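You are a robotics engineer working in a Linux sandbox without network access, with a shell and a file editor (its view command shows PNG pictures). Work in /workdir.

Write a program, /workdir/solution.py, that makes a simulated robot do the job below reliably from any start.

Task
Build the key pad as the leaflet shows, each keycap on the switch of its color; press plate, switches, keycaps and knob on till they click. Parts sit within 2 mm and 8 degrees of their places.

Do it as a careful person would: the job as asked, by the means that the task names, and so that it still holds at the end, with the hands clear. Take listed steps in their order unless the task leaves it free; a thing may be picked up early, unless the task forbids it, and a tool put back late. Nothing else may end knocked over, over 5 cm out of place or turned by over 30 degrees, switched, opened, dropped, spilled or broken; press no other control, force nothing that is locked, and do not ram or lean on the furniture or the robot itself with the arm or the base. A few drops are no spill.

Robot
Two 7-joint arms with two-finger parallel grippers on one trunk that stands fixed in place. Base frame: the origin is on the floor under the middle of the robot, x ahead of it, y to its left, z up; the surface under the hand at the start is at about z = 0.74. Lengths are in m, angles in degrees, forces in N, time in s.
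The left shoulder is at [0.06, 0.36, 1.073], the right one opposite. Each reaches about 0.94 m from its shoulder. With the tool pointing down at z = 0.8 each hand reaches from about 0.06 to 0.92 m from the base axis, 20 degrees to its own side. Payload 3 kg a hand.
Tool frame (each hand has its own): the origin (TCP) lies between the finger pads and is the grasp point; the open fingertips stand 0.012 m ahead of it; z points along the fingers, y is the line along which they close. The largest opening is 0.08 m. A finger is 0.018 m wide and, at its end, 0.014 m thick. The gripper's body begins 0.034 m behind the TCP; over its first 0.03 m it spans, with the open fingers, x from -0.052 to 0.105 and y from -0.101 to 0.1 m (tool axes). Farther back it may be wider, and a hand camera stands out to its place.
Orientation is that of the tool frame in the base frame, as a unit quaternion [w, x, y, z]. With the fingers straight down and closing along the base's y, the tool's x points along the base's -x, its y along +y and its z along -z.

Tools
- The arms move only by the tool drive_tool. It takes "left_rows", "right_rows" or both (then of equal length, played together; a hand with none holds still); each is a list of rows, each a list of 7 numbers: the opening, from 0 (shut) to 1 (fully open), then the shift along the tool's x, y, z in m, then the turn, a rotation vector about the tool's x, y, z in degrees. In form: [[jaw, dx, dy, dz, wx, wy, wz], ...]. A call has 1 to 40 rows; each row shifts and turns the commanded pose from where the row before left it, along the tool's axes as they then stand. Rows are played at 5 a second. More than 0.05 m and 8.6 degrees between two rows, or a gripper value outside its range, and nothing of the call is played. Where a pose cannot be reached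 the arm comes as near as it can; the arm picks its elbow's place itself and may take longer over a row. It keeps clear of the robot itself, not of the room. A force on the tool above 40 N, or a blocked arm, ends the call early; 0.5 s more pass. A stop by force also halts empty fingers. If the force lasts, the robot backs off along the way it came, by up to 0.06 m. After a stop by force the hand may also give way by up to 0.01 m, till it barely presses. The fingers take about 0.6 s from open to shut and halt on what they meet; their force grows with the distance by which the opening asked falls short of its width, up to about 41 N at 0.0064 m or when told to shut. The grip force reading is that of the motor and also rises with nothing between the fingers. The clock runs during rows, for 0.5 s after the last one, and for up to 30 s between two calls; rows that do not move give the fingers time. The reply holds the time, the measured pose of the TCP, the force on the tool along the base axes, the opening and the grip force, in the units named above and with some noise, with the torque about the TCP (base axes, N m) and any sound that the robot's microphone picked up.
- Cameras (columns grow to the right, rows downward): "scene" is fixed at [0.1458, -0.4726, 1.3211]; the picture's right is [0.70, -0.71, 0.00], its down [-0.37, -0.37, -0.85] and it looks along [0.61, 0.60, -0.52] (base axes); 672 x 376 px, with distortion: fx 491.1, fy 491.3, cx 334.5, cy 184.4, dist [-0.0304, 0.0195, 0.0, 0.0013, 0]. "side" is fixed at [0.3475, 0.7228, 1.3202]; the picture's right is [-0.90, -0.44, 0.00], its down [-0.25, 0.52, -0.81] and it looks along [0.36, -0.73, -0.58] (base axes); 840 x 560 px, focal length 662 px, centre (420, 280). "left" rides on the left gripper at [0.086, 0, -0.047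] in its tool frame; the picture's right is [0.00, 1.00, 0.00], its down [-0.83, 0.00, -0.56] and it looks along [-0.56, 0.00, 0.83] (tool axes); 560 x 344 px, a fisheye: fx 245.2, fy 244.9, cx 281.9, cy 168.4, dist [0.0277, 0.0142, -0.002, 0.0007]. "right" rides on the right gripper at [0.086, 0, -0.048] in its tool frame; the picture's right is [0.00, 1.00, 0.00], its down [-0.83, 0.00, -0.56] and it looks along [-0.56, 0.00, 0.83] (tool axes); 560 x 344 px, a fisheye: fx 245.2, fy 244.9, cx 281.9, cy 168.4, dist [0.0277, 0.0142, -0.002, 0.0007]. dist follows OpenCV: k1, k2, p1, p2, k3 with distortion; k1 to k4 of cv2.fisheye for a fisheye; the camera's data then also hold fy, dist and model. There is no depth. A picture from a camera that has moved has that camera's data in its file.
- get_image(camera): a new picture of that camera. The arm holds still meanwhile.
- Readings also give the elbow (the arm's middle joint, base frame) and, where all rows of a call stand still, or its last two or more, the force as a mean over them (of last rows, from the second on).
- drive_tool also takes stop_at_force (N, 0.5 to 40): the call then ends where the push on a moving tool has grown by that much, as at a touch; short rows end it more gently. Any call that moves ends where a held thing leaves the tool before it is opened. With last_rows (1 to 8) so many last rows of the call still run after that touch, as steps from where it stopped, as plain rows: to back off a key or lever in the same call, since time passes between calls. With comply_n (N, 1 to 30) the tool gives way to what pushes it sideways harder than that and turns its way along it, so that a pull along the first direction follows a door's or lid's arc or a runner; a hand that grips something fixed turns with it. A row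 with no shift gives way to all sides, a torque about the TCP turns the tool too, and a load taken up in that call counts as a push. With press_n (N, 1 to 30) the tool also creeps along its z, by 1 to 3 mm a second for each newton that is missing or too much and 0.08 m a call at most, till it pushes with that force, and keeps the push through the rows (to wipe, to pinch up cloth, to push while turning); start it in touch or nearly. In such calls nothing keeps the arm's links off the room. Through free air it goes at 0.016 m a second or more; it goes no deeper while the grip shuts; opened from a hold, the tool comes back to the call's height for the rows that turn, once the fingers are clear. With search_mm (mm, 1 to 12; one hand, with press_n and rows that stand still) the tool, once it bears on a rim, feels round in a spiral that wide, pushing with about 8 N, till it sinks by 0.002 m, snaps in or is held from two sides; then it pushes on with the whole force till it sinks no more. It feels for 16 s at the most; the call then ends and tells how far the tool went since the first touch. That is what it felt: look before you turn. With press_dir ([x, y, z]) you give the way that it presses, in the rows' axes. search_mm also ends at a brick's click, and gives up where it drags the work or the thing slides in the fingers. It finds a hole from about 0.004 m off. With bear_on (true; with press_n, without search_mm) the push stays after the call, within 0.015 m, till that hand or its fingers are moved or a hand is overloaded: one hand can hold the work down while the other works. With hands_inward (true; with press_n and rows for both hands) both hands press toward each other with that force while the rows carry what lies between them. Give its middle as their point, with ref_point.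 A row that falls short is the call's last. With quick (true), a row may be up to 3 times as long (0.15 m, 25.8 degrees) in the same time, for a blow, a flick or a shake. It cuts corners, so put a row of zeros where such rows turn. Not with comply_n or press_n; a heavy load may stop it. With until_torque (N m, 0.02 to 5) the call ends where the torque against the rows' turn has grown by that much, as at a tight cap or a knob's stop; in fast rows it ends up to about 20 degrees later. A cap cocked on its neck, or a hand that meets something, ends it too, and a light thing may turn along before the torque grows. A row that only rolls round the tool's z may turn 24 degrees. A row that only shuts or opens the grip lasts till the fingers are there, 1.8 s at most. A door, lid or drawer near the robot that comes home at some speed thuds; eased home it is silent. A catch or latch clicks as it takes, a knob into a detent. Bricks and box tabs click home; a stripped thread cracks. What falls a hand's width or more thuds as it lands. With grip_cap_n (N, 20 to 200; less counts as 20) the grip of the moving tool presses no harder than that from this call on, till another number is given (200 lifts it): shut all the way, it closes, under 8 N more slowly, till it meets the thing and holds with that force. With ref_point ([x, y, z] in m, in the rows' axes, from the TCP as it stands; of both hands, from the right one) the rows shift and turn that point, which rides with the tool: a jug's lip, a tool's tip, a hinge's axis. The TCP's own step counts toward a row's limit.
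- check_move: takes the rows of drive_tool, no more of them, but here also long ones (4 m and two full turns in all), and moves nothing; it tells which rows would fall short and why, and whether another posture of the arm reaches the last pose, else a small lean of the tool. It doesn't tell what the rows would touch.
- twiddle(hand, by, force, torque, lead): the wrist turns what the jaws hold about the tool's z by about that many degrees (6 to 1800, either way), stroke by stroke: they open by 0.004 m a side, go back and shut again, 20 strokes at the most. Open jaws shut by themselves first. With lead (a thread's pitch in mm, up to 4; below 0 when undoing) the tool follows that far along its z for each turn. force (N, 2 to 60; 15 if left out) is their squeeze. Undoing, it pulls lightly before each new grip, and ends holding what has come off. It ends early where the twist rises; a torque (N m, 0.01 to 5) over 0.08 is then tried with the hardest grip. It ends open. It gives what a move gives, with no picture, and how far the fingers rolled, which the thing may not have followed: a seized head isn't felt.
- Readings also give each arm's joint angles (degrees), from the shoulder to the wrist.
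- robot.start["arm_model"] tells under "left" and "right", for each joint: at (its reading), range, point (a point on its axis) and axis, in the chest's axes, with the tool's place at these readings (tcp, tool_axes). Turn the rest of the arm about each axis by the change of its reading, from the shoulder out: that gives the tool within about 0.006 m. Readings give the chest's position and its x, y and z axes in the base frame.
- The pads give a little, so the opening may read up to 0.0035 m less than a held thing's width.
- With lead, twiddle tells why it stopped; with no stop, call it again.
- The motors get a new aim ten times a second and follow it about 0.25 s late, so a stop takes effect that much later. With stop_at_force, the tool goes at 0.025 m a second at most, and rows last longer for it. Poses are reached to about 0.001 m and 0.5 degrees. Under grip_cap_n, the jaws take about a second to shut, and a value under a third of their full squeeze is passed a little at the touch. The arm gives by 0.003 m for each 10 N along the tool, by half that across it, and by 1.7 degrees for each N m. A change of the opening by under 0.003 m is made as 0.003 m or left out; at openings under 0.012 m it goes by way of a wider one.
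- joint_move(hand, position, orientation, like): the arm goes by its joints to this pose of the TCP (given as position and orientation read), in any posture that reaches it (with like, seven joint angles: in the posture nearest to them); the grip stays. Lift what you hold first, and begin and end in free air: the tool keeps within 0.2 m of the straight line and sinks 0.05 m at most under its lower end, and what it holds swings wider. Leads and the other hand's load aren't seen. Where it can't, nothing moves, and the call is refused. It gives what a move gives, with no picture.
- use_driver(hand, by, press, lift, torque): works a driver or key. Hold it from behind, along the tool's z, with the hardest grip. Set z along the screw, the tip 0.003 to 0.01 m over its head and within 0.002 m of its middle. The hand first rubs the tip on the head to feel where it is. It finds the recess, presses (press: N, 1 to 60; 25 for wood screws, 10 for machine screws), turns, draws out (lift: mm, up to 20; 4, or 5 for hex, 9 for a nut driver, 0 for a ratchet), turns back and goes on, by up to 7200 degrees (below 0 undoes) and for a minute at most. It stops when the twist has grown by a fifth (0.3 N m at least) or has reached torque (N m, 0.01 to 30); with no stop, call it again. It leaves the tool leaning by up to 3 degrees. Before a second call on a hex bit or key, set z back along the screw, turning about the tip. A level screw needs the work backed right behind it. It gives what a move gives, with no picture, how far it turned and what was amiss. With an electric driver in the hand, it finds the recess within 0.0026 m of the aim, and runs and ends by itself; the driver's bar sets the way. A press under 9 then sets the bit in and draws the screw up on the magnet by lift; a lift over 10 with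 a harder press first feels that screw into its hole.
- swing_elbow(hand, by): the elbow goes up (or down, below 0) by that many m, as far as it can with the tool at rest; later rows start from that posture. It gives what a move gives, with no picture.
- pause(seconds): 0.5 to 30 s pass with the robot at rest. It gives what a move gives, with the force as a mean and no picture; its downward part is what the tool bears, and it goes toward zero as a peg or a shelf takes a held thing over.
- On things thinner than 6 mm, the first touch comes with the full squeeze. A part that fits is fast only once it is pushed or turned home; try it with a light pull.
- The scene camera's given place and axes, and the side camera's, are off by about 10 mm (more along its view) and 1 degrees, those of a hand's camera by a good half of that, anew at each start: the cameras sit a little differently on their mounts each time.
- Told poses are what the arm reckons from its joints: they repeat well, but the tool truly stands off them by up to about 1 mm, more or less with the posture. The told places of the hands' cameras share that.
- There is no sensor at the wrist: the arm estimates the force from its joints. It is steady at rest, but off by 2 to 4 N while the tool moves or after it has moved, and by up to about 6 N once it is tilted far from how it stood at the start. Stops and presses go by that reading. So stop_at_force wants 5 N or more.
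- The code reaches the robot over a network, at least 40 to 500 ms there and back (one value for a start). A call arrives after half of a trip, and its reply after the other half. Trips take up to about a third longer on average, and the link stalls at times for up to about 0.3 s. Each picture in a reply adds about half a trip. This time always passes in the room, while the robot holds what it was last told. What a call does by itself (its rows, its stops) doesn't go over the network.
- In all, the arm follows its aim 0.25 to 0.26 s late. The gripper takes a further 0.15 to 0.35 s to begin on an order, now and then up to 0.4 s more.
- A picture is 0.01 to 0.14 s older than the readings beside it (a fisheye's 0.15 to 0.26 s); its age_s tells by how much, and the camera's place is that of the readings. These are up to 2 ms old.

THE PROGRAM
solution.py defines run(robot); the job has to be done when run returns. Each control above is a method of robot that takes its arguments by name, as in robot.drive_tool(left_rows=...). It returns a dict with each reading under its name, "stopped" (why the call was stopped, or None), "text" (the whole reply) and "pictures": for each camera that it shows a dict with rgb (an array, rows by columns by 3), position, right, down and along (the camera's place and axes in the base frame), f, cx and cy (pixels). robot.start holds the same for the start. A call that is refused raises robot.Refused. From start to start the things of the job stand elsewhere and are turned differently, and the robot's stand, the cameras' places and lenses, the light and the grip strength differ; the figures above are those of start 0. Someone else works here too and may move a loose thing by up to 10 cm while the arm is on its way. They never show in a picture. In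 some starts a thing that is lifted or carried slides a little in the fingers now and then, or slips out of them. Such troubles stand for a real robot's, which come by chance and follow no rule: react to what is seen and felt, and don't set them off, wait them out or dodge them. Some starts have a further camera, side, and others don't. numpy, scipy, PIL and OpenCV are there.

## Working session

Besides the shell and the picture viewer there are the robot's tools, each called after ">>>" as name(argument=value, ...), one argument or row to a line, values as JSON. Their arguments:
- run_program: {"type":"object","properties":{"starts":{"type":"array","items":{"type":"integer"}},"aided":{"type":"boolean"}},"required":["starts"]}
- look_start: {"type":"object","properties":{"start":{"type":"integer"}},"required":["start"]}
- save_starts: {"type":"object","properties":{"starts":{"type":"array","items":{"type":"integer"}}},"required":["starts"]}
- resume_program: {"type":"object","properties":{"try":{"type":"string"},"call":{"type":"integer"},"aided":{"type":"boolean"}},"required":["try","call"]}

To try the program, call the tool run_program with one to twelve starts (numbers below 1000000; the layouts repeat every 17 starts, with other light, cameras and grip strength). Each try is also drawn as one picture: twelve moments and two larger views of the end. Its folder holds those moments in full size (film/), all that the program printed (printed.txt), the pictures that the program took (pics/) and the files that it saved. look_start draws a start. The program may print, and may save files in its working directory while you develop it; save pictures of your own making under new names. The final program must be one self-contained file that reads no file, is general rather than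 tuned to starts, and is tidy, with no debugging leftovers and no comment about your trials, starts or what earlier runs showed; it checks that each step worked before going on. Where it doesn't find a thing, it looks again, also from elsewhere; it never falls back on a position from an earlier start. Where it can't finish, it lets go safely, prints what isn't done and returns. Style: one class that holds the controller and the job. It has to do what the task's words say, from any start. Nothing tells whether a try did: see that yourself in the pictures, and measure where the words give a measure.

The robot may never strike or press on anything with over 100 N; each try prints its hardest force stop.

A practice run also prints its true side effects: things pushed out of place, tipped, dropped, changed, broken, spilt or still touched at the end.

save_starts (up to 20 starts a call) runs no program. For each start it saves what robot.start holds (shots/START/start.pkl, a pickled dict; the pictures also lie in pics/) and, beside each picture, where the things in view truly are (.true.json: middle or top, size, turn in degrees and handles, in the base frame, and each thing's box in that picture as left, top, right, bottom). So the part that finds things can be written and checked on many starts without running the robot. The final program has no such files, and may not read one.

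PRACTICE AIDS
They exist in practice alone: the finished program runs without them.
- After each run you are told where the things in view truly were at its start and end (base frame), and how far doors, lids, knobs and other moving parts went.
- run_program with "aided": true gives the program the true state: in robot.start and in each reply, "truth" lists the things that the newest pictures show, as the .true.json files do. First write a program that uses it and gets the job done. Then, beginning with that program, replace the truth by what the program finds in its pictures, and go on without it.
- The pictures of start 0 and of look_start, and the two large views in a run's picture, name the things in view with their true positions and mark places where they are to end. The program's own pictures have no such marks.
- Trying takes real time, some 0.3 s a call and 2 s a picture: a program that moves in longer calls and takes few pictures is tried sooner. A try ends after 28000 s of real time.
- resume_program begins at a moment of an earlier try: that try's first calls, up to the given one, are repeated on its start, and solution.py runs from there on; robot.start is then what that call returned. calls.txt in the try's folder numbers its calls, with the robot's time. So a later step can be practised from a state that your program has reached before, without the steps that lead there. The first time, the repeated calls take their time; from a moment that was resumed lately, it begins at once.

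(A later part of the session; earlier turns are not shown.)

```bash
cd /workdir; cat src/f_look.py; cat mk.sh; cat dev/logged.py dev/tr.sh dev/x20.py dev/x32.py dev/mkres.py
```

```text
    # ------------------------------------------------------------------------ looking

    def hand_view(self, picture):
        view, tool = make_view(picture), self.tool()
        set_mount(view, self.arm.mount)
        view.tool, view.blocks = tool, blinds(tool, self.width()) + self.held_boxes(tool)
        self.arm.view = view
        return view

    def look(self):
        return self.hand_view(self.call("get_image", camera=self.arm.name)["pictures"][self.arm.name])

    def would_see(self, pose, points):
        """The share of the points that the hand's camera would show from a pose."""
        view = Record(**vars(self.arm.view))
        camera = placed(relative(body("camera", view.p, view.R), view.tool), pose)
        view.p, view.R = camera.p, camera.R
        blocks = blinds(pose, self.width()) + self.held_boxes(pose)
        return np.mean(in_picture(view, project(view, points), 12) & ~hidden(view.p, points, blocks))

    def view(self, point, at, yaw=None, lean=(0, 0, 0)):
        """Takes a picture with a point at a place (mm) in the tool's frame, or as near to that as can be."""
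        yaw = yaw_and_lean(self.tool().R)[0] if yaw is None else yaw
        obstacles, inward = self.obstacles(), unit((self.arm.shoulder - point) * [1, 1, 0])
        points = ring(point, 12, 0, 6)[0]
        changes = product((0, 15, -15, 30, -30, 60, -60, 90, -90, 135, -135, 180), (0, 10, 20, 40, 70), (0, 15, 30, 50, 80, 120))
        for swing, up, back in sorted(changes, key=lambda change: abs(change[0]) + change[1] * 1.5 + change[2] * 1.2):
            R = pointing(yaw + swing) @ turn(np.radians(lean))
            pose = body("tool", point - R @ np.array(at) * MM + (up * UP + back * inward) * MM, R)
            if self.is_free(pose, obstacles) and self.would_see(pose, points) == 1:
                self.travel(pose)
                return self.look()
        raise RuntimeError("there is no place to look from")

    def others(self, *but):
        """The things that can hide part of another."""
        return [part for name, thing in self.things.items() if name not in but and name != "table"
                for part in with_load(thing) if part.kind not in HEART or part.score or part is not thing]

    def survey(self):
        """Finds the leaflet, the trays and the large parts in the first pictures."""
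        pictures = self.robot.start["pictures"]
        views = [make_view(pictures[name]) for name in ("scene", "side") if name in pictures]
        for self.arm in self.arms:
            views.append(self.hand_view(pictures[self.arm.name]))
        for kind, level in LEVELS.items():
            self.things[kind] = max((search(kind, view, ROOM[0] + level * UP, *ROOM[1:])[0]
                                     for view in (views if kind == "leaflet" else views[-2:])), key=lambda m: m.score)
        self.builder, self.helper = sorted(self.arms, key=lambda arm: norm(arm.shoulder - self.things["base"].p))
        for arm in self.arms:
            tray = max(search("tray", arm.view, *ROOM, count=2), key=lambda tray: tray.p[1] * arm.side)
            self.things[arm.name + " tray"] = tray
        self.arm = self.helper
        self.use(self.builder)

    def match(self, name, view, span):
        """The pose of a large thing that lies within a span of where it was, or None."""
        old, table = self.things[name], self.things["table"].p[2]
        levels = [0] if old.kind not in FITS else [FITS[name].seat] if name == self.pad else np.array([4, 16, 28, 40]) * MM
        thing = max((search(old.kind, view, [*old.p[:2], table + level], (span, span), 2 * MM)[0] for level in levels),
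                    key=lambda m: m.score)
        if old.kind == "base" and thing.R[:, 0] @ old.R[:, 0] < 0:
            thing.R = thing.R @ rot("z", 180)
        thing.load, likeness = old.load, thing.score
        lean = 6 if old.kind in ("board", "plate") else 1
        fit([thing], [view], (8, 8, 8, lean, lean, 4), self.others(name), (12, 8, 5, 3, 2))
        return thing if likeness > 0.5 and thing.score > 0.5 else None

    def track(self, name, views, slack=(3, 3, 2, 1, 1, 2)):
        """Refines the pose of a large thing; tells whether the views bear it out."""
        thing = copy(self.things[name])
        fit([thing], views, slack, self.others(name), (8, 5, 3, 2, 1.5))
        if thing.score < 0.62 or thing.edges < 20:
            return False
        self.things[name] = thing
        return True

    def sight(self, name, at, yaw):
        """Gets a large thing into view. If it isn't where it was, it is looked for from higher up."""
        for height in (180, 300, 0):
            view = self.view(self.things[name].p, at, yaw)
            thing = self.match(name, view, 0.11)
            if thing and norm(thing.p - self.things[name].p) > 30 * MM:
                self.things[name] = thing
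                view = self.view(thing.p, at, yaw)
                thing = self.match(name, view, 0.03)
            if thing:
                self.things[name] = thing
                return view
            if height:
                view = self.view(self.things[name].p, (20, at[1], height), yaw + height / 4)
                self.things[name] = self.match(name, view, height * MM) or self.things[name]
        raise RuntimeError(f"the {name} is not to be seen")

    def locate(self, name, yaw):
        """Measures the pose of a large thing from two sides."""
        views = [self.sight(name, (10, 35, 85), yaw)]
        views.append(self.view(self.things[name].p, (10, -35, 85), yaw))
        if not self.track(name, views, (3, 3, 3, 3, 3, 2)):
            raise RuntimeError(f"the views of the {name} don't agree")
        return views

    def calibrate(self, name):
        """Finds how the hand's camera sits on its mount, from views all round the plate or a tray."""
        arm, height = self.arm, 75 if name == "plate" else 115
        arm.mount[:], yaw = 0, heading(self.things[name].p - arm.shoulder)
        views = [self.sight(name, (25, 0, height) if name == "plate" else (-10, 0, 160), yaw)]
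        rough = self.things[name]
        for swing, aside, lean in ((20, 0, (0, 0, 0)), (75, 70, (0, 0, 0)), (75, -70, (0, 0, 0)), (110, 0, (18, 0, 0)),
                                   (180, -60, (0, 0, 0)), (180, 60, (0, 0, 0)), (140, 0, (-18, -15, 0))):
            views.append(self.view(rough.p, (25, aside, height), yaw - arm.side * swing, lean))
        for swing in (0, 90):
            thing, arm.mount[:] = body(rough.kind, rough.p, rough.R @ rot("z", swing)), 0
            for count in range(1, len(views) + 1):
                set_mount(views[count - 1], arm.mount)
                fit([thing], views[:count], (8, 8, 8, 3, 3, 4), self.others(name), (16, 12, 8, 5, 3, 2, 1.5), arm.mount)
            if thing.score > 0.85:
                self.things[name] = thing
                return views
        raise RuntimeError(f"the views of the {name} don't agree")

    def read_leaflet(self):
        """Learns from the leaflet which colour goes where."""
        for height, aside in ((110, 0), (150, 30), (90, -30)):
            old = self.things["leaflet"]
            panel = old.p + old.R @ on_leaflet(np.zeros((1, 3)))[0]
            view = self.view(panel, (-20, aside, height), yaw_of(old.R) + 90)
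            leaflet = search("leaflet", view, old.p, (0.11, 0.11), 2 * MM)[0]
            self.colours = colours_on(leaflet, view)
            if leaflet.score > 0.75 and self.colours:
                self.things["leaflet"] = leaflet
                self.track("leaflet", [view], (5, 5, 0.5, 0.1, 0.1, 3))
                return
        raise RuntimeError("the leaflet could not be read")

    def seeds(self, views, middle, span, large):
        """Places round a point where a small part may be, by colour (None for the knob)."""
        seeds, cell = {colour: [] for colour in [*HUES, None]}, 1.3 * MM
        for level in (10, 18, 26, 34, 44):
            centre = np.array([*middle[:2], self.things["table"].p[2] + level * MM])
            if level > 18 and all(norm(thing.p - centre) > span + 0.08 for thing in large if thing.kind in FITS or
                                  thing.kind == "base"):
                break
            layouts = [(view, *lay_out(view, centre, span, cell, large)) for view in views]
            for colour in seeds:
                # A switch that lies on its head shows little of its colour.
                least = 0.1 if self.todo[0] == f"{colour} switch" else 0.3
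                if colour or level > 10:
                    seeds[colour] += [(strength, centre + [*where * cell, 0 if colour else -8 * MM])
                                      for where, strength in spots(colour, layouts, cell, least)]
        return {colour: [seed for _, seed in sorted(found, key=lambda spot: -spot[0])[:8]]
                for colour, found in seeds.items()}

    def is_likely(self, part, fixed):
        """Whether a small part fits its views well enough and lies on something, not in it."""
        knob, lying = part.kind == "knob", tilt_of(part.R) % 135 > 45
        if part.score < 0.5 or part.cover < 0.3 + 0.1 * knob or part.worth < 1.05 + 0.1 * knob or knob and lying and self.todo[0] != "knob":
            return False
        walls = stack(boxes_of(self.things["table"], *(other for other in fixed if other.kind != "board" or lying)))
        return (clearance(boxes_of(raised(part, 5 * MM)), walls) > -3 * MM
                and clearance(boxes_of(part), self.obstacles(part.name)) < 6 * MM)

    def follow_tray(self, name, views, span):
        """Keeps up with a tray, which may have been moved."""
        old, slack = self.things[name], (4, 4, 0.5, 0.1, 0.1, 2)
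        if not self.track(name, views, slack):
            self.things[name] = self.match(name, views[-1], min(span, 0.11)) or old
            if not self.track(name, views, slack):
                self.things[name] = old

    def scan(self, views, middle, span):
        """Notes the loose small parts that some views show round a point; gives their names."""
        for arm in self.arms:
            if norm(self.things[arm.name + " tray"].p - middle) < span + 0.15:
                self.follow_tray(arm.name + " tray", views, span)
        loose = [thing for thing in self.things.values() if thing.kind in HEART]
        fixed, found = self.others(*(thing.name for thing in loose)), []
        # A keycap may hide its own switch.
        shown = [part for part in fixed if part.kind != "switch" or self.todo[0] != f"{part.colour} keycap"]
        for colour, seeds in self.seeds(views, middle, span, shown).items():
            for seed in [heart(old) for old in loose if old.colour == colour and norm(old.p - middle) < span] + seeds:
                sure = [part for part in shown if part.kind in HEART] + [part for part in found if part.worth > 1.4]
                if any(in_line(part, seed, views) for part in sure if colour in (None, part.colour)):
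                    continue
                part = identify(colour, seed, views, shown + [other for other in found if other.colour != colour])
                if part and part.name not in [other.name for other in fixed] and self.is_likely(part, shown):
                    rivals = [other.name for other in found if other.name == part.name or other.colour == colour
                              and (in_line(other, heart(part), views) or in_line(part, heart(other), views))]
                    if all(other.worth < part.worth for other in found if other.name in rivals):
                        found = [other for other in found if other.name not in rivals] + [part]
        for old in loose:
            if any(norm(heart(old) - heart(part)) < 12 * MM for part in found):
                del self.things[old.name]
        for part in found:
            flat = body(part.kind, part.p, rot("z", yaw_of(part.R)), part.colour)
            fit([flat], views, (1, 1, 1, 0, 0, 3), shown + [other for other in found if other is not part], (3, 2, 1.5))
            self.things[part.name] = flat if tilt_of(part.R) < 20 and flat.score > part.score - 0.12 else part
        return [part.name for part in found]

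    def inspect(self, name, yaw):
        """Looks closely at where a part is thought to be; gives the views if it is there."""
        point = heart(self.things[name])
        views = [self.view(point, at, yaw) for at in ((50, 45, 50), (25, -40, 50))]
        if name not in self.scan(views, point, 55 * MM):
            return None
        return views if norm(heart(self.things[name]) - point) < 15 * MM else self.inspect(name, yaw)

    def hunt(self, name):
        """Looks for a small part: first round where it was, then all over the table."""
        start = self.things.get(name, self.things[self.helper.name + " tray"]).p * [1, 1, 0] + TABLE * UP
        places = [np.array([x, y, TABLE]) for x in (0.45, 0.64, 0.83) for y in np.arange(-0.5, 0.51, 0.2)]
        for place in [start] + sorted(places, key=lambda place: norm(place - start)):
            self.engage(min(self.arms, key=lambda arm: norm(arm.shoulder - place) - 0.08 * (arm is self.arm)))
            yaw = heading(place - self.arm.shoulder) + self.chance.uniform(-15, 15)
            try:
                views = [self.view(place, (-15, aside, 130), yaw + swing)
                         for aside, swing in ((50, 0), (-50, 0), (0, -90 * self.arm.side))]
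            except RuntimeError:
                continue
            if name in self.scan(views, place, 0.17) and self.inspect(name, yaw):
                return
        self.spent[name] += PATIENCE / 4
        raise RuntimeError(f"the {name} is not to be found")

    def engage(self, arm):
        """Lets an arm work; before its first task the helper gets to know its camera and the small parts."""
        self.use(arm)
        if arm.level is None:
            name = arm.name + " tray"
            views = self.calibrate(name)
            arm.level = self.things["table"].p[2] = self.things[name].p[2]
            self.scan(views, self.things[name].p, 0.2)
#!/bin/bash
# mk.sh [dev files]: builds solution.py from src (+ dev files)
cd /workdir; if [ $# -gt 0 ]; then cat src/[a-y]_*.py dev/logged.py "$@" > solution.py; else cat src/[a-z]_*.py > solution.py; fi; python3 -m py_compile solution.py && wc -l solution.py


import pickle,time,traceback,functools
np.set_printoptions(suppress=True,linewidth=170,precision=2)
def tbody(t):
    n=t['name'];p=np.array(t['centre'],float);R=rot('z',t['yaw'])
    if n=='switch plate': p[2]=t['foot_top_z'][1];return body('plate',p,R)
    if n=='pad circuit board': p[2]-=.0098;return body('board',p,R)
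    p[2]=t['foot_top_z'][0]
    if n=='pad base': return body('base',p,R)
    if n=='volume knob': return body('knob',p,R)
    return body(n.split()[1],p,R,n.split()[0])
def show(b,tag=''): print('  ',tag,b.name,b.p*1e3,'yaw %.1f tilt %.1f score %.2f'%(yaw_of(b.R),tilt_of(b.R),b.score),flush=True)
class Spy:
    def __init__(s,robot,owner): s.r=robot;s.o=owner;s.start=robot.start;s.Refused=robot.Refused;s.n=0
    def __getattr__(s,k):
        def f(**kw):
            r=getattr(s.r,k)(**kw);s.n+=1;s.o.note(r);return r
        return f
class Logged(KeyPadBuilder):
    def __init__(s,robot):
        s.log=[];s.truth={};s.tag='';s.lines=[];s.depth=0;super().__init__(Spy(robot,s));s.note(robot.start)
    def note(s,r):
        for t in r.get('truth',[]) or []: s.truth[tbody(t).name]=t
    def say(s,*a):
        s.lines.append('%4d %4d %5.0f '%(s.robot.n,len(s.log),s.readings['t'])+'  '*s.depth+' '.join(map(str,a)))
    def state(s): return pickle.loads(pickle.dumps(dict(things=s.things,held=s.arm.held,pad=s.pad,colours=s.colours,todo=s.todo,arms={a.name:(a.mount,a.level,a.jaw) for a in s.arms},builder=s.builder.name,arm=s.arm.name,readings={k:v for k,v in s.readings.items() if k!='pictures'})))
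    def look(s):
        r=s.call('get_image',camera=s.arm.name);pic=r['pictures'][s.arm.name]
        s.log.append(dict(tag=s.tag,picture=pic,tool=s.tool(),width=s.width(),mount=s.arm.mount.copy(),truth=dict(s.truth),t=s.readings['t'],call=s.robot.n,**s.state()))
        return s.hand_view(pic)
    def play(s,poses,rest,**kw):
        try: return super().play(poses,rest,**kw)
        finally:
            r=s.readings;h=[l[:40] for l in r['text'].splitlines() if l.startswith('heard')]
            s.say('.',s.arm.name[0],len(poses),s.tool().p*1e3,'F',s.force().round(1),'w%.1f'%(s.width()*1e3),h or '',(r['stopped'] or '')[:60])
    def call(s,control,**kw):
        r=super().call(control,**kw)
        if control not in('drive_tool','get_image'): s.say('*',control,kw.get('hand'),np.array(s.readings[s.arm.name+'_joint angles']).round(),'->',np.array(r[s.arm.name+'_joint angles']).round(),(np.array(r[s.arm.name+'_position'])-s.tool().p)*1e3)
        return r
    def attempt(s,step,*a):
        import io,contextlib
        with contextlib.redirect_stdout(io.StringIO()) as o: r=super().attempt(step,*a)
        o=o.getvalue()
        if step!=s.recover:
            s.same=s.same+1 if o and o==s.last else 0;s.last=o
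        if o and not s.same: print(s.robot.n,o.replace('Trouble: the ','').strip())
        if s.same>3 or s.robot.n>s.cap: raise KeyError('repeats')
        return r
    same=0;last='';cap=1400
    def save(s):
        for k in range(0,max(len(s.log),1),40): pickle.dump(dict(log=s.log[k:k+40],mounts={a.name:a.mount for a in s.arms}),open('log%02d.pkl'%(k//40),'wb'))
        open('trace.txt','w').write('\n'.join(s.lines)+'\n')
def brief(x):
    if isinstance(x,Record) and hasattr(x,'kind'): return '<%s %s y%.1f t%.1f s%.2f>'%(x.name,x.p*1e3,yaw_of(x.R),tilt_of(x.R),x.score)
    if isinstance(x,Record) and hasattr(x,'span'): return '<grip %s sq%d c%.1f o%.1f %s y%.0f l%.0f>'%(x.arm.name,x.square,x.cost,x.span*1e3,x.pose.p*1e3,yaw_and_lean(x.pose.R)[0],180-tilt_of(x.pose.R))
    if isinstance(x,Record): return getattr(x,'name','<>')
    if isinstance(x,(list,tuple)): return '['+', '.join(map(brief,x))+']'
    if callable(x): return 'f'
    if isinstance(x,float): return '%.4g'%x
    if isinstance(x,np.ndarray): return str(x*1e3)
    return str(x)
def traced(name):
    f=getattr(KeyPadBuilder,name)
    def g(s,*a,**k):
        quiet=name in('plan_grip','plan_drop','track','match','check_hold','scan','is_seated','plan_drag')
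        if not quiet: s.say('>',name,brief(a));s.tag=name
        s.depth+=1;t0=time.process_time()
        try: r=f(s,*a,**k)
        except Exception as e: s.depth-=1;s.say('!',name,repr(e));raise
        s.depth-=1;extra=''
        if name in('track','locate','calibrate'): extra=brief(s.things[a[0]])
        if name=='calibrate': extra+=' mount %s %s'%(s.arm.mount[:3]*1e3,np.degrees(s.arm.mount[3:]))
        if name=='scan': extra=''.join('\n'+' '*24+brief(s.things[n])+(' true %s t%d'%((tbody(s.truth[n]).p-s.things[n].p)*1e3,s.truth[n]['tilt']) if n in s.truth else '') for n in r)
        if name in('pick','check_hold'):
            h=s.arm.held;extra=brief(h)
            if name=='check_hold' and h.name in s.truth: extra+=' true %s t%d'%((tbody(s.truth[h.name]).p-s.tool().p)@s.tool().R*1e3,s.truth[h.name]['tilt'])
        if quiet or extra or r is not None: s.say('<',name,a[0] if quiet and a and isinstance(a[0],str) else '',brief(r) if name not in('scan','locate','calibrate','inspect') else '',extra,'(%.1fs)'%(time.process_time()-t0))
        return r
    return g
for _n in 'survey match track locate calibrate read_leaflet scan inspect hunt plan_grip plan_drop pick take set_down push press feel_in check_hold line_up insert is_seated drag plan_drag move_base make_room finish recover review'.split():
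    if hasattr(KeyPadBuilder,_n): setattr(Logged,_n,traced(_n))
#!/bin/bash
# tr.sh run [from-call] [lines] [m]  (m: with motion lines)
f=/workdir/runs/$1/trace.txt
awk -v a=${2:-0} '{ if ($1 ~ /^[0-9]+$/) on=($1>=a); if (on) print }' $f | if [ -z "$4" ]; then grep -v ' \. [lr] '; else cat; fi | grep -v '< plan_grip' | sed -E 's/ +/ /g' | cut -c1-190 | head -${3:-40}
def run(robot):
    s=Logged(robot)
    try: s.build();s.leave()
    except KeyError as e: print('ABORT',e) if 'repeats' in str(e) else traceback.print_exc(limit=-3)
    except Exception: traceback.print_exc(limit=-3)
    finally: s.save();print('calls',s.robot.n,'pictures',len(s.log),'t',s.readings['t'],'todo',s.todo[:1])
def script(s):
    s.cap=260;name=s.todo[0]
    while name in s.todo and s.spent[name]<PATIENCE:
        s.spent[name]+=1;s.attempt(s.advance,s.todo[0])
"""mkres.py run picture-index|c<call> script.py : builds solution.py that restores the logged state; prints the call to resume from"""
import sys,pickle,base64,subprocess,zlib
run,k,script=sys.argv[1:4]
import glob
L=[e for f in sorted(glob.glob(f'/workdir/runs/{run}/log*.pkl')) for e in pickle.load(open(f,'rb'))['log']]
e=[x for x in L if x['call']<=int(k[1:])][-1] if k[0]=='c' else L[int(k)]
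st={a:e.get(a) for a in 'things held pad colours todo arms builder arm'.split()}
open('/workdir/v/state.py','w').write('''
STATE=%r
def restore(robot):
    import base64,zlib
    e=pickle.loads(zlib.decompress(base64.b64decode(STATE)));s=Logged(robot)
    s.things=e['things'];s.pad=e['pad'];s.colours=e['colours'];s.todo=e['todo']
    for a in s.arms:
        a.mount[:],a.level,a.jaw=e['arms'][a.name]
        if a.name==e['builder']: s.builder=a
        else: s.helper=a
    for a in s.arms:
        s.arm=a;s.look()
    s.arm=[a for a in s.arms if a.name==e['arm']][0];s.arm.held=e['held']
    return s
def run(robot):
    s=restore(robot)
    try: script(s)
    except Exception: traceback.print_exc(limit=-3)
    finally: s.save();print('calls',s.robot.n,'todo',s.todo[:2])
'''%base64.b64encode(zlib.compress(pickle.dumps(st))).decode())
subprocess.run(['/workdir/mk.sh','/workdir/v/state.py',script]);print('call',e['call'],'t',e['t'],e['tag'])
```

```bash
cd /workdir; cat src/a_geom.py
```

```text
"""Builds the key pad: circuit board, plate, six switches, six keycaps and the knob.

Lengths are in metres; angles are in degrees unless they are parts of a rotation vector.
A body's frame has z up and its origin in the middle of its underside; for the board and
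the plate it lies in the top face, with x toward the knob.
"""
from collections import Counter
from copy import copy
from itertools import product
from types import SimpleNamespace as Record

import cv2
import numpy as np
from scipy.signal import fftconvolve
from scipy.spatial.transform import Rotation

MM = 1e-3
UP = np.array([0.0, 0.0, 1.0])
TOOL_DOWN = np.diag([-1.0, 1.0, -1.0])

# The kit.
KEYS = np.array([[x, y, 0] for y in (15, -15) for x in (-39, -13, 13)]) * MM
SHAFT = np.array([46, 0, 0]) * MM
POSTS = np.array([[x, y, 0] for x in (-59, 59) for y in (-22, 22)]) * MM
# Stacked tapers: (width at the foot, width at the top, z of the foot, z of the top), in mm.
TAPERS = {"switch": [(15.6, 15.6, 5.0, 6.0), (14.8, 12.4, 6.0, 11.0)],
          "keycap": [(18.0, 18.0, 0.0, 5.0), (18.0, 14.5, 5.0, 9.9)]}
# The switch's black housing and its white stem, likewise.
HOUSING, STEM = (12.6, 13.8, 0.0, 5.0), (4.4, 4.4, 11.0, 15.0)
HEART = {"switch": 8 * MM, "keycap": 5 * MM, "knob": 8.2 * MM}
# The colours: lowest hue, highest hue, least saturation.
HUES = {"red": (-25, 11, 0.22), "orange": (11, 35, 0.31), "yellow": (35, 75, 0.31), "green": (85, 165, 0.28),
        "blue": (200, 248, 0.18), "purple": (248, 330, 0.14)}
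# In mm: the base's length, width, height and fillet; the width and height of the brass on its posts,
# bare and with the board on; the knob's top radius, height and side radius; a tray's size.
BASE_SHAPE = (146.0, 73.9, 14.5, 5.7)
FLANGE, COLLAR = (11.3, 17.8), (8.0, 20.0)
KNOB_SHAPE = (10.3, 16.0, 10.4)
TRAY_SHAPE = (209.2, 179.2, 9.2)
TABLE = 0.74
LEAFLET_LEAN = np.radians(30)

# Where to look for things: the middle of the table, the span round it and the step.
ROOM = (np.array([0.68, 0, TABLE]), (0.36, 0.6), 3 * MM)
LEVELS = {"leaflet": 0, "base": 0, "board": 15 * MM, "plate": 19 * MM}

# For each kind of part, in mm: its width between the fingers; the z of its widest place; how far
# beyond that the fingertips may go when it is to be fitted; the z of its seat over the base's
# underside; how high over the seat it is clear of it; and how high over it it has found its way in.
FITS = {kind: Record(width=width * MM, waist=waist * MM, depths=np.array(depths) * MM, seat=seat * MM,
                     clear=clear * MM, caught=caught * MM)
        for kind, width, waist, depths, seat, clear, caught in (
            ("board", 58, -1, (3.6, 2.6, 1.6, -0.7), 20, 15, 1.7),
            ("plate", 58, -1.5, (4.5, 3.5, 2.5, -0.5), 25, 11, 3.2),
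            ("switch", 15.6, 5.5, (-1.3,), 20, 7.5, 2.9),
            ("keycap", 18, 3.5, (1.4,), 31.6, 7, 2.6),
            ("knob", 20.8, 8, (2.0, 0.0, -3.0), 29, 14.5, 11.0))}

# The robot: fingertips beyond the TCP, widest opening, longest span from shoulder to wrist.
TIP = 12.3 * MM
OPENING = 0.08
PINCH = 16 * MM
SQUEEZE = 4.5 * MM
STRETCH = 0.702
LEANS = (-22, 42)
ROLL = 9
PARK = np.array([0.56, 0.52, 1.08])
# The most steps that are spent on one part.
PATIENCE = 30


# ---------------------------------------------------------------------------- geometry

def rot(axis, degrees):
    return Rotation.from_euler(axis, degrees, degrees=True).as_matrix()


def turn(vector):
    return Rotation.from_rotvec(vector).as_matrix()


def turn_of(matrix):
    return Rotation.from_matrix(matrix).as_rotvec()


def yaw_of(matrix):
    return heading(matrix[:, 0])


def heading(way):
    return np.degrees(np.arctan2(way[1], way[0]))


def tilt_of(matrix):
    return np.degrees(np.arccos(np.clip(matrix[2, 2], -1, 1)))


def wrap(degrees, period=360):
    return (degrees + period / 2) % period - period / 2


def norm(v):
    return np.linalg.norm(v, axis=-1)


def unit(v):
    return v / (norm(v)[..., None] + 1e-12)


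def body(kind, p, R=np.eye(3), colour=None):
    """A thing with a pose. Its load is what is fixed to it, given in its frame."""
    return Record(kind=kind, p=np.array(p, float), R=np.array(R, float), colour=colour, score=0.0, edges=0, load=[],
                  name=f"{colour} {kind}" if colour else kind)


def placed(thing, frame):
    """A copy of a body that is given in a frame, in the axes that the frame is given in."""
    return body(thing.kind, frame.p + frame.R @ thing.p, frame.R @ thing.R, thing.colour)


def relative(thing, frame):
    """A copy of a body, given in a frame."""
    return body(thing.kind, (thing.p - frame.p) @ frame.R, frame.R.T @ thing.R, thing.colour)


def raised(pose, height):
    return body(pose.kind, pose.p + height * UP, pose.R, pose.colour)


def with_load(thing):
    return [thing] + [placed(part, thing) for part in thing.load]


def slab(x, y, z0, z1, at=(0, 0)):
    return (at[0] - x, at[1] - y, z0), (at[0] + x, at[1] + y, z1)


# The boxes (mm) that a body fills.
BULK = {"table": [slab(1500, 1500, -100, 0)],
        "tray": [slab(104.6, 89.6, 0, 4)] + [slab(2.3, 89.6, 0, 9.2, (s * 102.3, 0)) for s in (-1, 1)]
                + [slab(104.6, 2.3, 0, 9.2, (0, s * 87.3)) for s in (-1, 1)],
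        "ribs": [slab(22.5, 3, 0, 13, at) for at in product((-48, 48), (-50, -29.5, 29.5, 50))],
        "base": [slab(73, 37, 0, 14.5)] + [slab(3, 3, 14.5, 29, post / MM) for post in POSTS],
        "board": [slab(66, 29, -2, 0), slab(7, 7, 0, 7, SHAFT / MM), slab(3, 3, 7, 21, SHAFT / MM)],
        "plate": [slab(66, 29, -3, 0)],
        "switch": [slab(7.8, 7.8, 0, 11), slab(2.2, 2.2, 11, 15)],
        "keycap": [slab(9, 9, 0, 9.9)],
        "knob": [slab(10.2, 10.2, 0, 16.5)]}


def box(frame, low, high):
    """A box given by two corners (mm) in a frame: its middle, its axes and its half sizes."""
    low, high = np.array(low) * MM, np.array(high) * MM
    return frame.p + frame.R @ ((low + high) / 2), frame.R, np.abs(high - low) / 2


def boxes_of(*things):
    boxes = []
    for thing in things:
        if thing.kind == "leaflet":
            sheet = body("sheet", thing.p, thing.R @ turn([-LEAFLET_LEAN, 0, 0]))
            boxes += [box(sheet, (-215, -4, 0), (215, 10, 300)), box(sheet, (-215, 0, 0), (215, 110, 200))]
        else:
            boxes += [box(thing, *corners) for corners in BULK[thing.kind]]
    return boxes


def stack(boxes):
    return tuple(np.array(column) for column in zip(*boxes))


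def hidden(eye, points, boxes):
    """Which points the boxes hide from the eye; a box that is only grazed hides nothing."""
    if not boxes:
        return np.zeros(len(points), bool)
    middles, R, half = stack(boxes)
    half, R = half[..., None] - 0.5 * MM, R.transpose(0, 2, 1)
    start, way = R @ (eye - middles)[..., None], R @ (points - eye).T + 1e-12
    a, b = (-half - start) / way, (half - start) / way
    enter, leave = np.minimum(a, b).max(1), np.maximum(a, b).min(1)
    return ((enter < leave) & (enter < 1 - MM / norm(points - eye)) & (leave > 0)).any(0)


def blinds(tool, opening):
    """The boxes of the gripper that stand in its camera's view."""
    g = opening / 2 / MM
    return [box(tool, *slab(33, 102, -100, -33))] + [
        box(tool, (-w, s * (g + a), z0), (w, s * (g + b), z1)) for s in (-1, 1)
        for w, a, b, z0, z1 in ((10.5, 0, 15.5, -8.5, 13.5), (12.5, 5.5, 32, -40, -6))]


# ---------------------------------------------------------------------------- cameras

def make_view(picture):
    """A picture with its camera; 'light' is the picture in linear brightness."""
    u, _, vt = np.linalg.svd(np.array([picture["right"], picture["down"], picture["along"]], float).T)
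    rgb = np.asarray(picture["rgb"], np.float32) / 255
    view = Record(told_p=np.array(picture["position"], float), told_R=u @ vt, rgb=rgb,
                  f=np.array([picture["f"], picture.get("fy", picture["f"])]),
                  c=np.array([picture["cx"], picture["cy"]]),
                  k=np.array(picture.get("dist", np.zeros(5)), float),
                  fisheye=picture.get("model") == "fisheye",
                  light=cv2.GaussianBlur(rgb ** 2.2, (0, 0), 0.6), blocks=[], features={})
    set_mount(view, np.zeros(6))
    return view


def set_mount(view, mount):
    """Corrects the camera's told place by a shift and a turn in its own axes."""
    view.p = view.told_p + view.told_R @ mount[:3]
    view.R = view.told_R @ turn(mount[3:])


def project(view, points):
    q = (np.asarray(points) - view.p) @ view.R
    k = view.k
    if view.fisheye:
        r = np.hypot(q[..., 0], q[..., 1]) + 1e-12
        t = np.arctan2(r, q[..., 2])
        s = t * t
        flat = q[..., :2] * (t * (1 + s * (k[0] + s * (k[1] + s * (k[2] + s * k[3])))) / r)[..., None]
    else:
        depth = np.maximum(q[..., 2], 1e-3)
        x, y = np.clip(q[..., 0] / depth, -2, 2), np.clip(q[..., 1] / depth, -2, 2)
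        s = x * x + y * y
        g = np.maximum(1 + s * (k[0] + s * (k[1] + s * k[4])), 0.8)
        flat = np.stack([x * g + 2 * k[2] * x * y + k[3] * (s + 2 * x * x),
                         y * g + k[2] * (s + 2 * y * y) + 2 * k[3] * x * y], -1)
    return flat * view.f + view.c


def in_picture(view, uv, margin=4):
    rows, cols = view.rgb.shape[:2]
    ok = (uv[..., 0] > margin) & (uv[..., 0] < cols - margin) & (uv[..., 1] > margin) & (uv[..., 1] < rows - margin)
    if view.fisheye:
        ok &= norm((uv - view.c) / view.f) < 1.12 - margin / view.f[0]
    return ok


def sample(image, uv):
    """The image's values at an array of pixel positions, rows by columns by 2."""
    return cv2.remap(image, uv.astype(np.float32), None, cv2.INTER_CUBIC, borderMode=cv2.BORDER_REPLICATE)


# ---------------------------------------------------------------------------- fitting edges

def square(middle, width, depth, z, count, share=0.7):
    """Points along the sides of a level rectangle (mm), with their outward normals."""
    points, normals = [], []
    for n, a, b in (((1, 0), width, depth), ((-1, 0), width, depth), ((0, 1), depth, width), ((0, -1), depth, width)):
        along = np.linspace(-share, share, count)[:, None] * b / 2 * np.array([-n[1], n[0], 0])
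        points.append(middle + (along + np.array([n[0] * a / 2, n[1] * a / 2, z])) * MM)
        normals.append(np.tile([n[0], n[1], 0.0], (count, 1)))
    return np.vstack(points), np.vstack(normals)


def ring(middle, radius, z, count):
    a = np.arange(count) * 2 * np.pi / count
    normals = np.c_[np.cos(a), np.sin(a), 0 * a]
    return middle + (radius * normals + z * UP) * MM, normals


def join(pieces):
    return tuple(np.concatenate(column) for column in zip(*pieces))


def level_edges(points, normals, keep=slice(None)):
    """Level edges as (points, tangents, the way out of the body)."""
    return points[keep], np.cross(UP, normals)[keep], normals[keep]


def taper_corners(foot, top, z0, z1):
    signs = np.array([[1, -1], [1, 1], [-1, 1], [-1, -1]]) / 2
    return np.r_[np.c_[signs * foot, [z0] * 4], np.c_[signs * top, [z1] * 4]] * MM


def taper_outline(eye, corners, count=7):
    """The edges of a square taper that lie on its outline as seen from the eye."""
    low, high = corners[:4], corners[4:]
    sides = unit(np.cross(np.roll(low, -1, 0) - low, high - low))
    edges = []
    for i in range(4):
        j = (i + 1) % 4
        edges += [(low[i], low[j], sides[i], -UP), (high[i], high[j], sides[i], UP),
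                  (low[j], high[j], sides[i], sides[j])]
    pieces = [(np.zeros((0, 3)),) * 3]
    for a, b, n1, n2 in edges:
        if (n1 @ (eye - a) > 0) != (n2 @ (eye - a) > 0) and norm(b - a) > 2.5 * MM:
            steps = np.linspace(0.15, 0.85, count) if norm(b - a) > 9 * MM else np.linspace(0.3, 0.7, 3)
            points = a + steps[:, None] * (b - a)
            pieces.append((points, np.tile(unit(b - a), (len(steps), 1)), np.tile(n1 + n2, (len(steps), 1))))
    return join(pieces)


def edges_of(thing, view):
    """The edges of a body that a view shows well, by cue: {cue: (points, tangents, ways out)}."""
    eye = (view.p - thing.p) @ thing.R

    def away(points, normals):
        return ((eye - points) * normals).sum(1) < 0

    if thing.kind == "plate":
        filled = [part.p for part in thing.load if part.kind != "board"]
        holes = [square(middle, size, size, 0, 4, 0.6) for middle, size in zip([*KEYS, SHAFT], [14.3] * 6 + [14.7])
                 if all(norm((middle - p)[:2]) > 5 * MM for p in filled)]
        points, normals = join([square(0 * UP, 132, 58, 0, 20, 0.9)] + [(p, -n) for p, n in holes])
        return {"any": level_edges(points, normals, away(points, normals))}
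    if thing.kind == "board":
        middles = KEYS * [0.996, 0.994, 0] - [0.15 * MM, 0, 0]
        return {"line": level_edges(*join([square(k, 11.93, 11.93, 0.4, 4, 0.6) for k in middles]))}
    if thing.kind == "base":
        length, width, height, fillet = BASE_SHAPE
        brass, level = COLLAR if thing.load else FLANGE
        points, normals = square(0 * UP, length - 2 * fillet, width - 2 * fillet, height - fillet, 24, 0.85)
        beyond = away(points, normals)
        graze = np.cross(np.cross(UP, normals), points - eye)
        points = points + unit(graze) * np.sign((graze * normals).sum(1))[:, None] * fillet * MM
        rings, out = join([ring(post, brass / 2, level, 20) for post in POSTS])
        behind = (unit((rings - eye) * [1, 1, 0]) * out).sum(1) > 0.6
        return {"dark": level_edges(points, normals, beyond),
                "brass": level_edges(rings, out, ~behind)}
    if thing.kind == "tray":
        points, normals = square(0 * UP, *TRAY_SHAPE, 24, 0.88)
        return {"grey": level_edges(points, normals, away(points, normals))}
    if thing.kind == "leaflet":
        points, normals = square(np.array([0, 148.5, 0]) * MM, 420, 297, 0, 40, 0.96)
        sheet = turn([np.pi / 2 - LEAFLET_LEAN, 0, 0]).T
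        return {"grey": tuple(column @ sheet for column in level_edges(points, normals, points[:, 1] < 0.1))}
    if thing.kind == "knob":
        radius, height, side = KNOB_SHAPE
        pieces, reach = [], np.hypot(*eye[:2])
        for z, faces in ((0.5, eye[2] < 0), (height, eye[2] > height * MM)):
            rim = level_edges(*ring(0 * UP, radius, z, 40))
            behind = away(rim[0], rim[2])
            # The near half of a rim shows only where the knob lies on its side.
            keep = behind if faces else ~behind & (tilt_of(thing.R) % 135 > 45)
            pieces.append(tuple(column[keep] for column in rim))
        if reach > 2 * side * MM:
            for sign in (-1, 1):
                a = np.arctan2(eye[1], eye[0]) + sign * np.arccos(side * MM / reach)
                out = np.tile([np.cos(a), np.sin(a), 0], (6, 1))
                pieces.append(((out * side + np.outer(np.linspace(4, 14, 6), UP)) * MM, np.tile(UP, (6, 1)), out))
        return {"any": join(pieces)}
    tapers = [taper_corners(*taper) for taper in TAPERS[thing.kind]]
    hulls = [cv2.convexHull(project(view, corners @ thing.R.T + thing.p).astype(np.float32)) for corners in tapers]
    pieces, frame = [], body("frame", 0 * UP)
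    for corners, other in zip(tapers, hulls[::-1]):
        edges = taper_outline(eye, corners)
        uv = project(view, edges[0] @ thing.R.T + thing.p)
        keep = np.array([cv2.pointPolygonTest(other, (float(u), float(v)), True) < 0.1 for u, v in uv], bool)
        if thing.kind == "switch":
            keep &= ~hidden(eye, edges[0], [box(frame, *slab(3.7, 3.7, 10, 16.5)), box(frame, *slab(7.6, 7.6, -1, 5))])
        pieces.append(tuple(column[keep] for column in edges))
    return {"colour": join(pieces)}


def painted(view, colour):
    """The saturation of those pixels that have the hue of a colour."""
    if colour not in view.features:
        hue, vivid, value = cv2.split(cv2.cvtColor(cv2.GaussianBlur(view.rgb, (0, 0), 0.7), cv2.COLOR_RGB2HSV))
        low, high, _ = HUES[colour]
        view.features[colour] = ((hue - low) % 360 < high - low) * np.maximum(vivid - 0.012 / (value + 1e-3), 0)
    return view.features[colour]


def inner_colour(thing, view):
    """The colour that a switch or keycap has in a view, as a unit vector."""
    z = TAPERS[thing.kind][-1][3]
    points = np.vstack([ring(0 * UP, 5, z, 12)[0], ring(0 * UP, 6, z - 4, 12)[0]])
    uv = project(view, points @ thing.R.T + thing.p)[None]
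    weights = np.maximum(sample(painted(view, thing.colour), uv)[0], 0.01) ** 2
    return unit(weights @ unit(np.maximum(sample(view.light, uv)[0], 1e-5)))


def find_edges(view, uv, normals, cue, reach, colour=None):
    """Searches along each normal for the edge; gives its offset (px) and how clear it is (0 to 1)."""
    steps = np.arange(-reach - 2.5, reach + 2.51, 0.25)
    across = np.c_[-normals[:, 1], normals[:, 0]][:, None]
    line = uv[:, None] + steps[None, :, None] * normals[:, None]
    light = np.maximum(sum(sample(view.light, line + o * across) for o in (-0.9, 0, 0.9)) / 3, 0)
    if cue == "colour" and reach <= 2:
        value = np.einsum("nsc,nc->ns", light, unit(light[:, 2:9].mean(1) - light[:, -9:-2].mean(1)))
    elif cue in ("colour", "brass"):
        light = np.sqrt(light)
        colour = unit(np.sqrt([1.0, 0.45, 0.06] if cue == "brass" else colour))
        outside = unit(light[:, -5:].mean(1) + 0.05)
        apart = colour - outside * (outside @ colour)[:, None]
        value = np.einsum("nsc,nc->ns", light, apart / np.maximum(norm(apart), 0.15)[:, None])
    elif cue == "grey":
        value = light[..., 0] - light[..., 1] * (light[:, -5:, 0].sum(1) / (light[:, -5:, 1].sum(1) + 1e-6))[:, None]
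        if reach > 2:
            value *= light[..., 1].mean(1, keepdims=True) / (light[..., 1] + 0.01)
    else:
        value = light.mean(2)
    if cue == "line":
        strength = value[:, 10:-10] - (value[:, :-20] + value[:, 20:]) / 2
    else:
        strength = (value[:, :-8] - value[:, 8:])[:, 6:-6]
        strength = {"dark": -strength, "any": np.abs(strength)}.get(cue, strength)
    offsets, rows = steps[10:-10], np.arange(len(uv))
    best = np.clip((strength * (1 - 0.4 * (offsets / reach) ** 2)).argmax(1), 1, len(offsets) - 2)
    for _ in range(3):
        best = np.clip(best + (strength[rows, best + 1] > strength[rows, best]).astype(int)
                       - (strength[rows, best - 1] > strength[rows, best]), 1, len(offsets) - 2)
    a, b, c = (strength[rows, best + d] for d in (-1, 0, 1))
    shift = np.clip(0.5 * (a - c) / np.minimum(a - 2 * b + c, -1e-9), -1, 1)
    level = light.mean(2)[rows, best + 10]
    clear = np.clip(b / ({"any": 0.12, "grey": 0.1, "colour": 0.2, "brass": 0.2}.get(cue, 0.3) * level + 0.003) - 0.15, 0, 1)
    return offsets[best] + 0.25 * shift, clear * (b >= np.maximum(a, c))


def observe(thing, view, reach, others=()):
    """Matches the edges of a body and of what lies on it in a view: (points of the body, normals, pixels, weights)."""
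    pieces = [(np.zeros((0, 3)), np.zeros((0, 2)), np.zeros((0, 2)), np.zeros(0))]
    parts = with_load(thing)
    for part in [thing] + [part for part in parts[1:] if part.kind in TAPERS or thing.kind == "base"]:
        blocks = view.blocks + boxes_of(*(other for other in [*parts, *others] if other is not part))
        for cue, (points, tangents, ways) in edges_of(part, view).items():
            world = points @ part.R.T + part.p
            uv = project(view, world)
            keep = in_picture(view, uv) & ~hidden(view.p, world, blocks)
            if not keep.any():
                continue
            world, uv = world[keep], uv[keep]
            tangents = project(view, world + tangents[keep] @ part.R.T * 1e-4) - uv
            normals = unit(np.c_[tangents[:, 1], -tangents[:, 0]])
            normals *= np.sign(((project(view, world + ways[keep] @ part.R.T * 1e-4) - uv) * normals).sum(1))[:, None]
            colour = inner_colour(part, view) if cue == "colour" else None
            offsets, clear = find_edges(view, uv, normals, cue, reach, colour)
            pieces.append(((world - thing.p) @ thing.R, normals, uv + offsets[:, None] * normals, clear))
    return join(pieces)


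def fit(things, views, slack, others=(), reaches=(5, 3, 2, 1.5), mount=None):
    """Moves bodies until their edges lie on those in the views.

    slack says how far the first poses may be off: x, y, z in mm, then degrees about these
    axes. The others may hide edges. A mount that is given is refined along with the poses.
    Each body gets a score: the share of its visible edges that were found where they belong.
    """
    own = np.r_[np.array(slack[:3]) * MM, np.radians(slack[3:])]
    sigma = np.r_[np.tile(own, len(things)), np.r_[[8 * MM] * 3, [0.015] * 3] * (mount is not None)] + 1e-7
    total = np.r_[np.zeros(6 * len(things)), np.zeros(6) if mount is None else mount]
    for reach in reaches:
        matches = [(i, view, observe(thing, view, reach, others)) for i, thing in enumerate(things) for view in views]
        for _ in range(4):
            hessian, slope = np.diag(sigma ** -2), total / sigma ** 2
            found, seen = np.zeros(len(things)), np.zeros(len(things))
            for i, view, (points, normals, pixels, clear) in matches:
                arms = points @ things[i].R.T
                world = arms + things[i].p
                uv, *near = project(view, world + 1e-5 * np.eye(4, 3, -1)[:, None])
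                error = ((uv - pixels) * normals).sum(1)
                pull = ((near - uv) * normals).sum(2).T * 1e5
                rows = np.zeros((len(error), len(total)))
                rows[:, 6 * i:6 * i + 6] = np.c_[pull, np.cross(arms, pull)]
                rows[:, -6:] = -np.c_[pull @ view.told_R, np.cross(world - view.p, pull) @ view.R]
                weight = clear / (1 + (error / (0.3 * reach)) ** 2) / (0.35 * reach) ** 2
                hessian += rows.T @ (rows * weight[:, None])
                slope += rows.T @ (weight * error)
                found[i] += ((np.abs(error) < 0.8) & (clear > 0.2)).sum()
                seen[i] += len(error)
            step = -sigma * np.linalg.solve(hessian * np.outer(sigma, sigma), slope * sigma)
            total += step
            for i, (thing, change) in enumerate(zip(things, step[:-6].reshape(-1, 6))):
                thing.p, thing.R = thing.p + change[:3], turn(change[3:]) @ thing.R
                thing.score, thing.edges = found[i] / max(seen[i], 8), int(found[i])
            if mount is not None:
                mount[:] = total[-6:]
                for view in views:
                    set_mount(view, mount)
```

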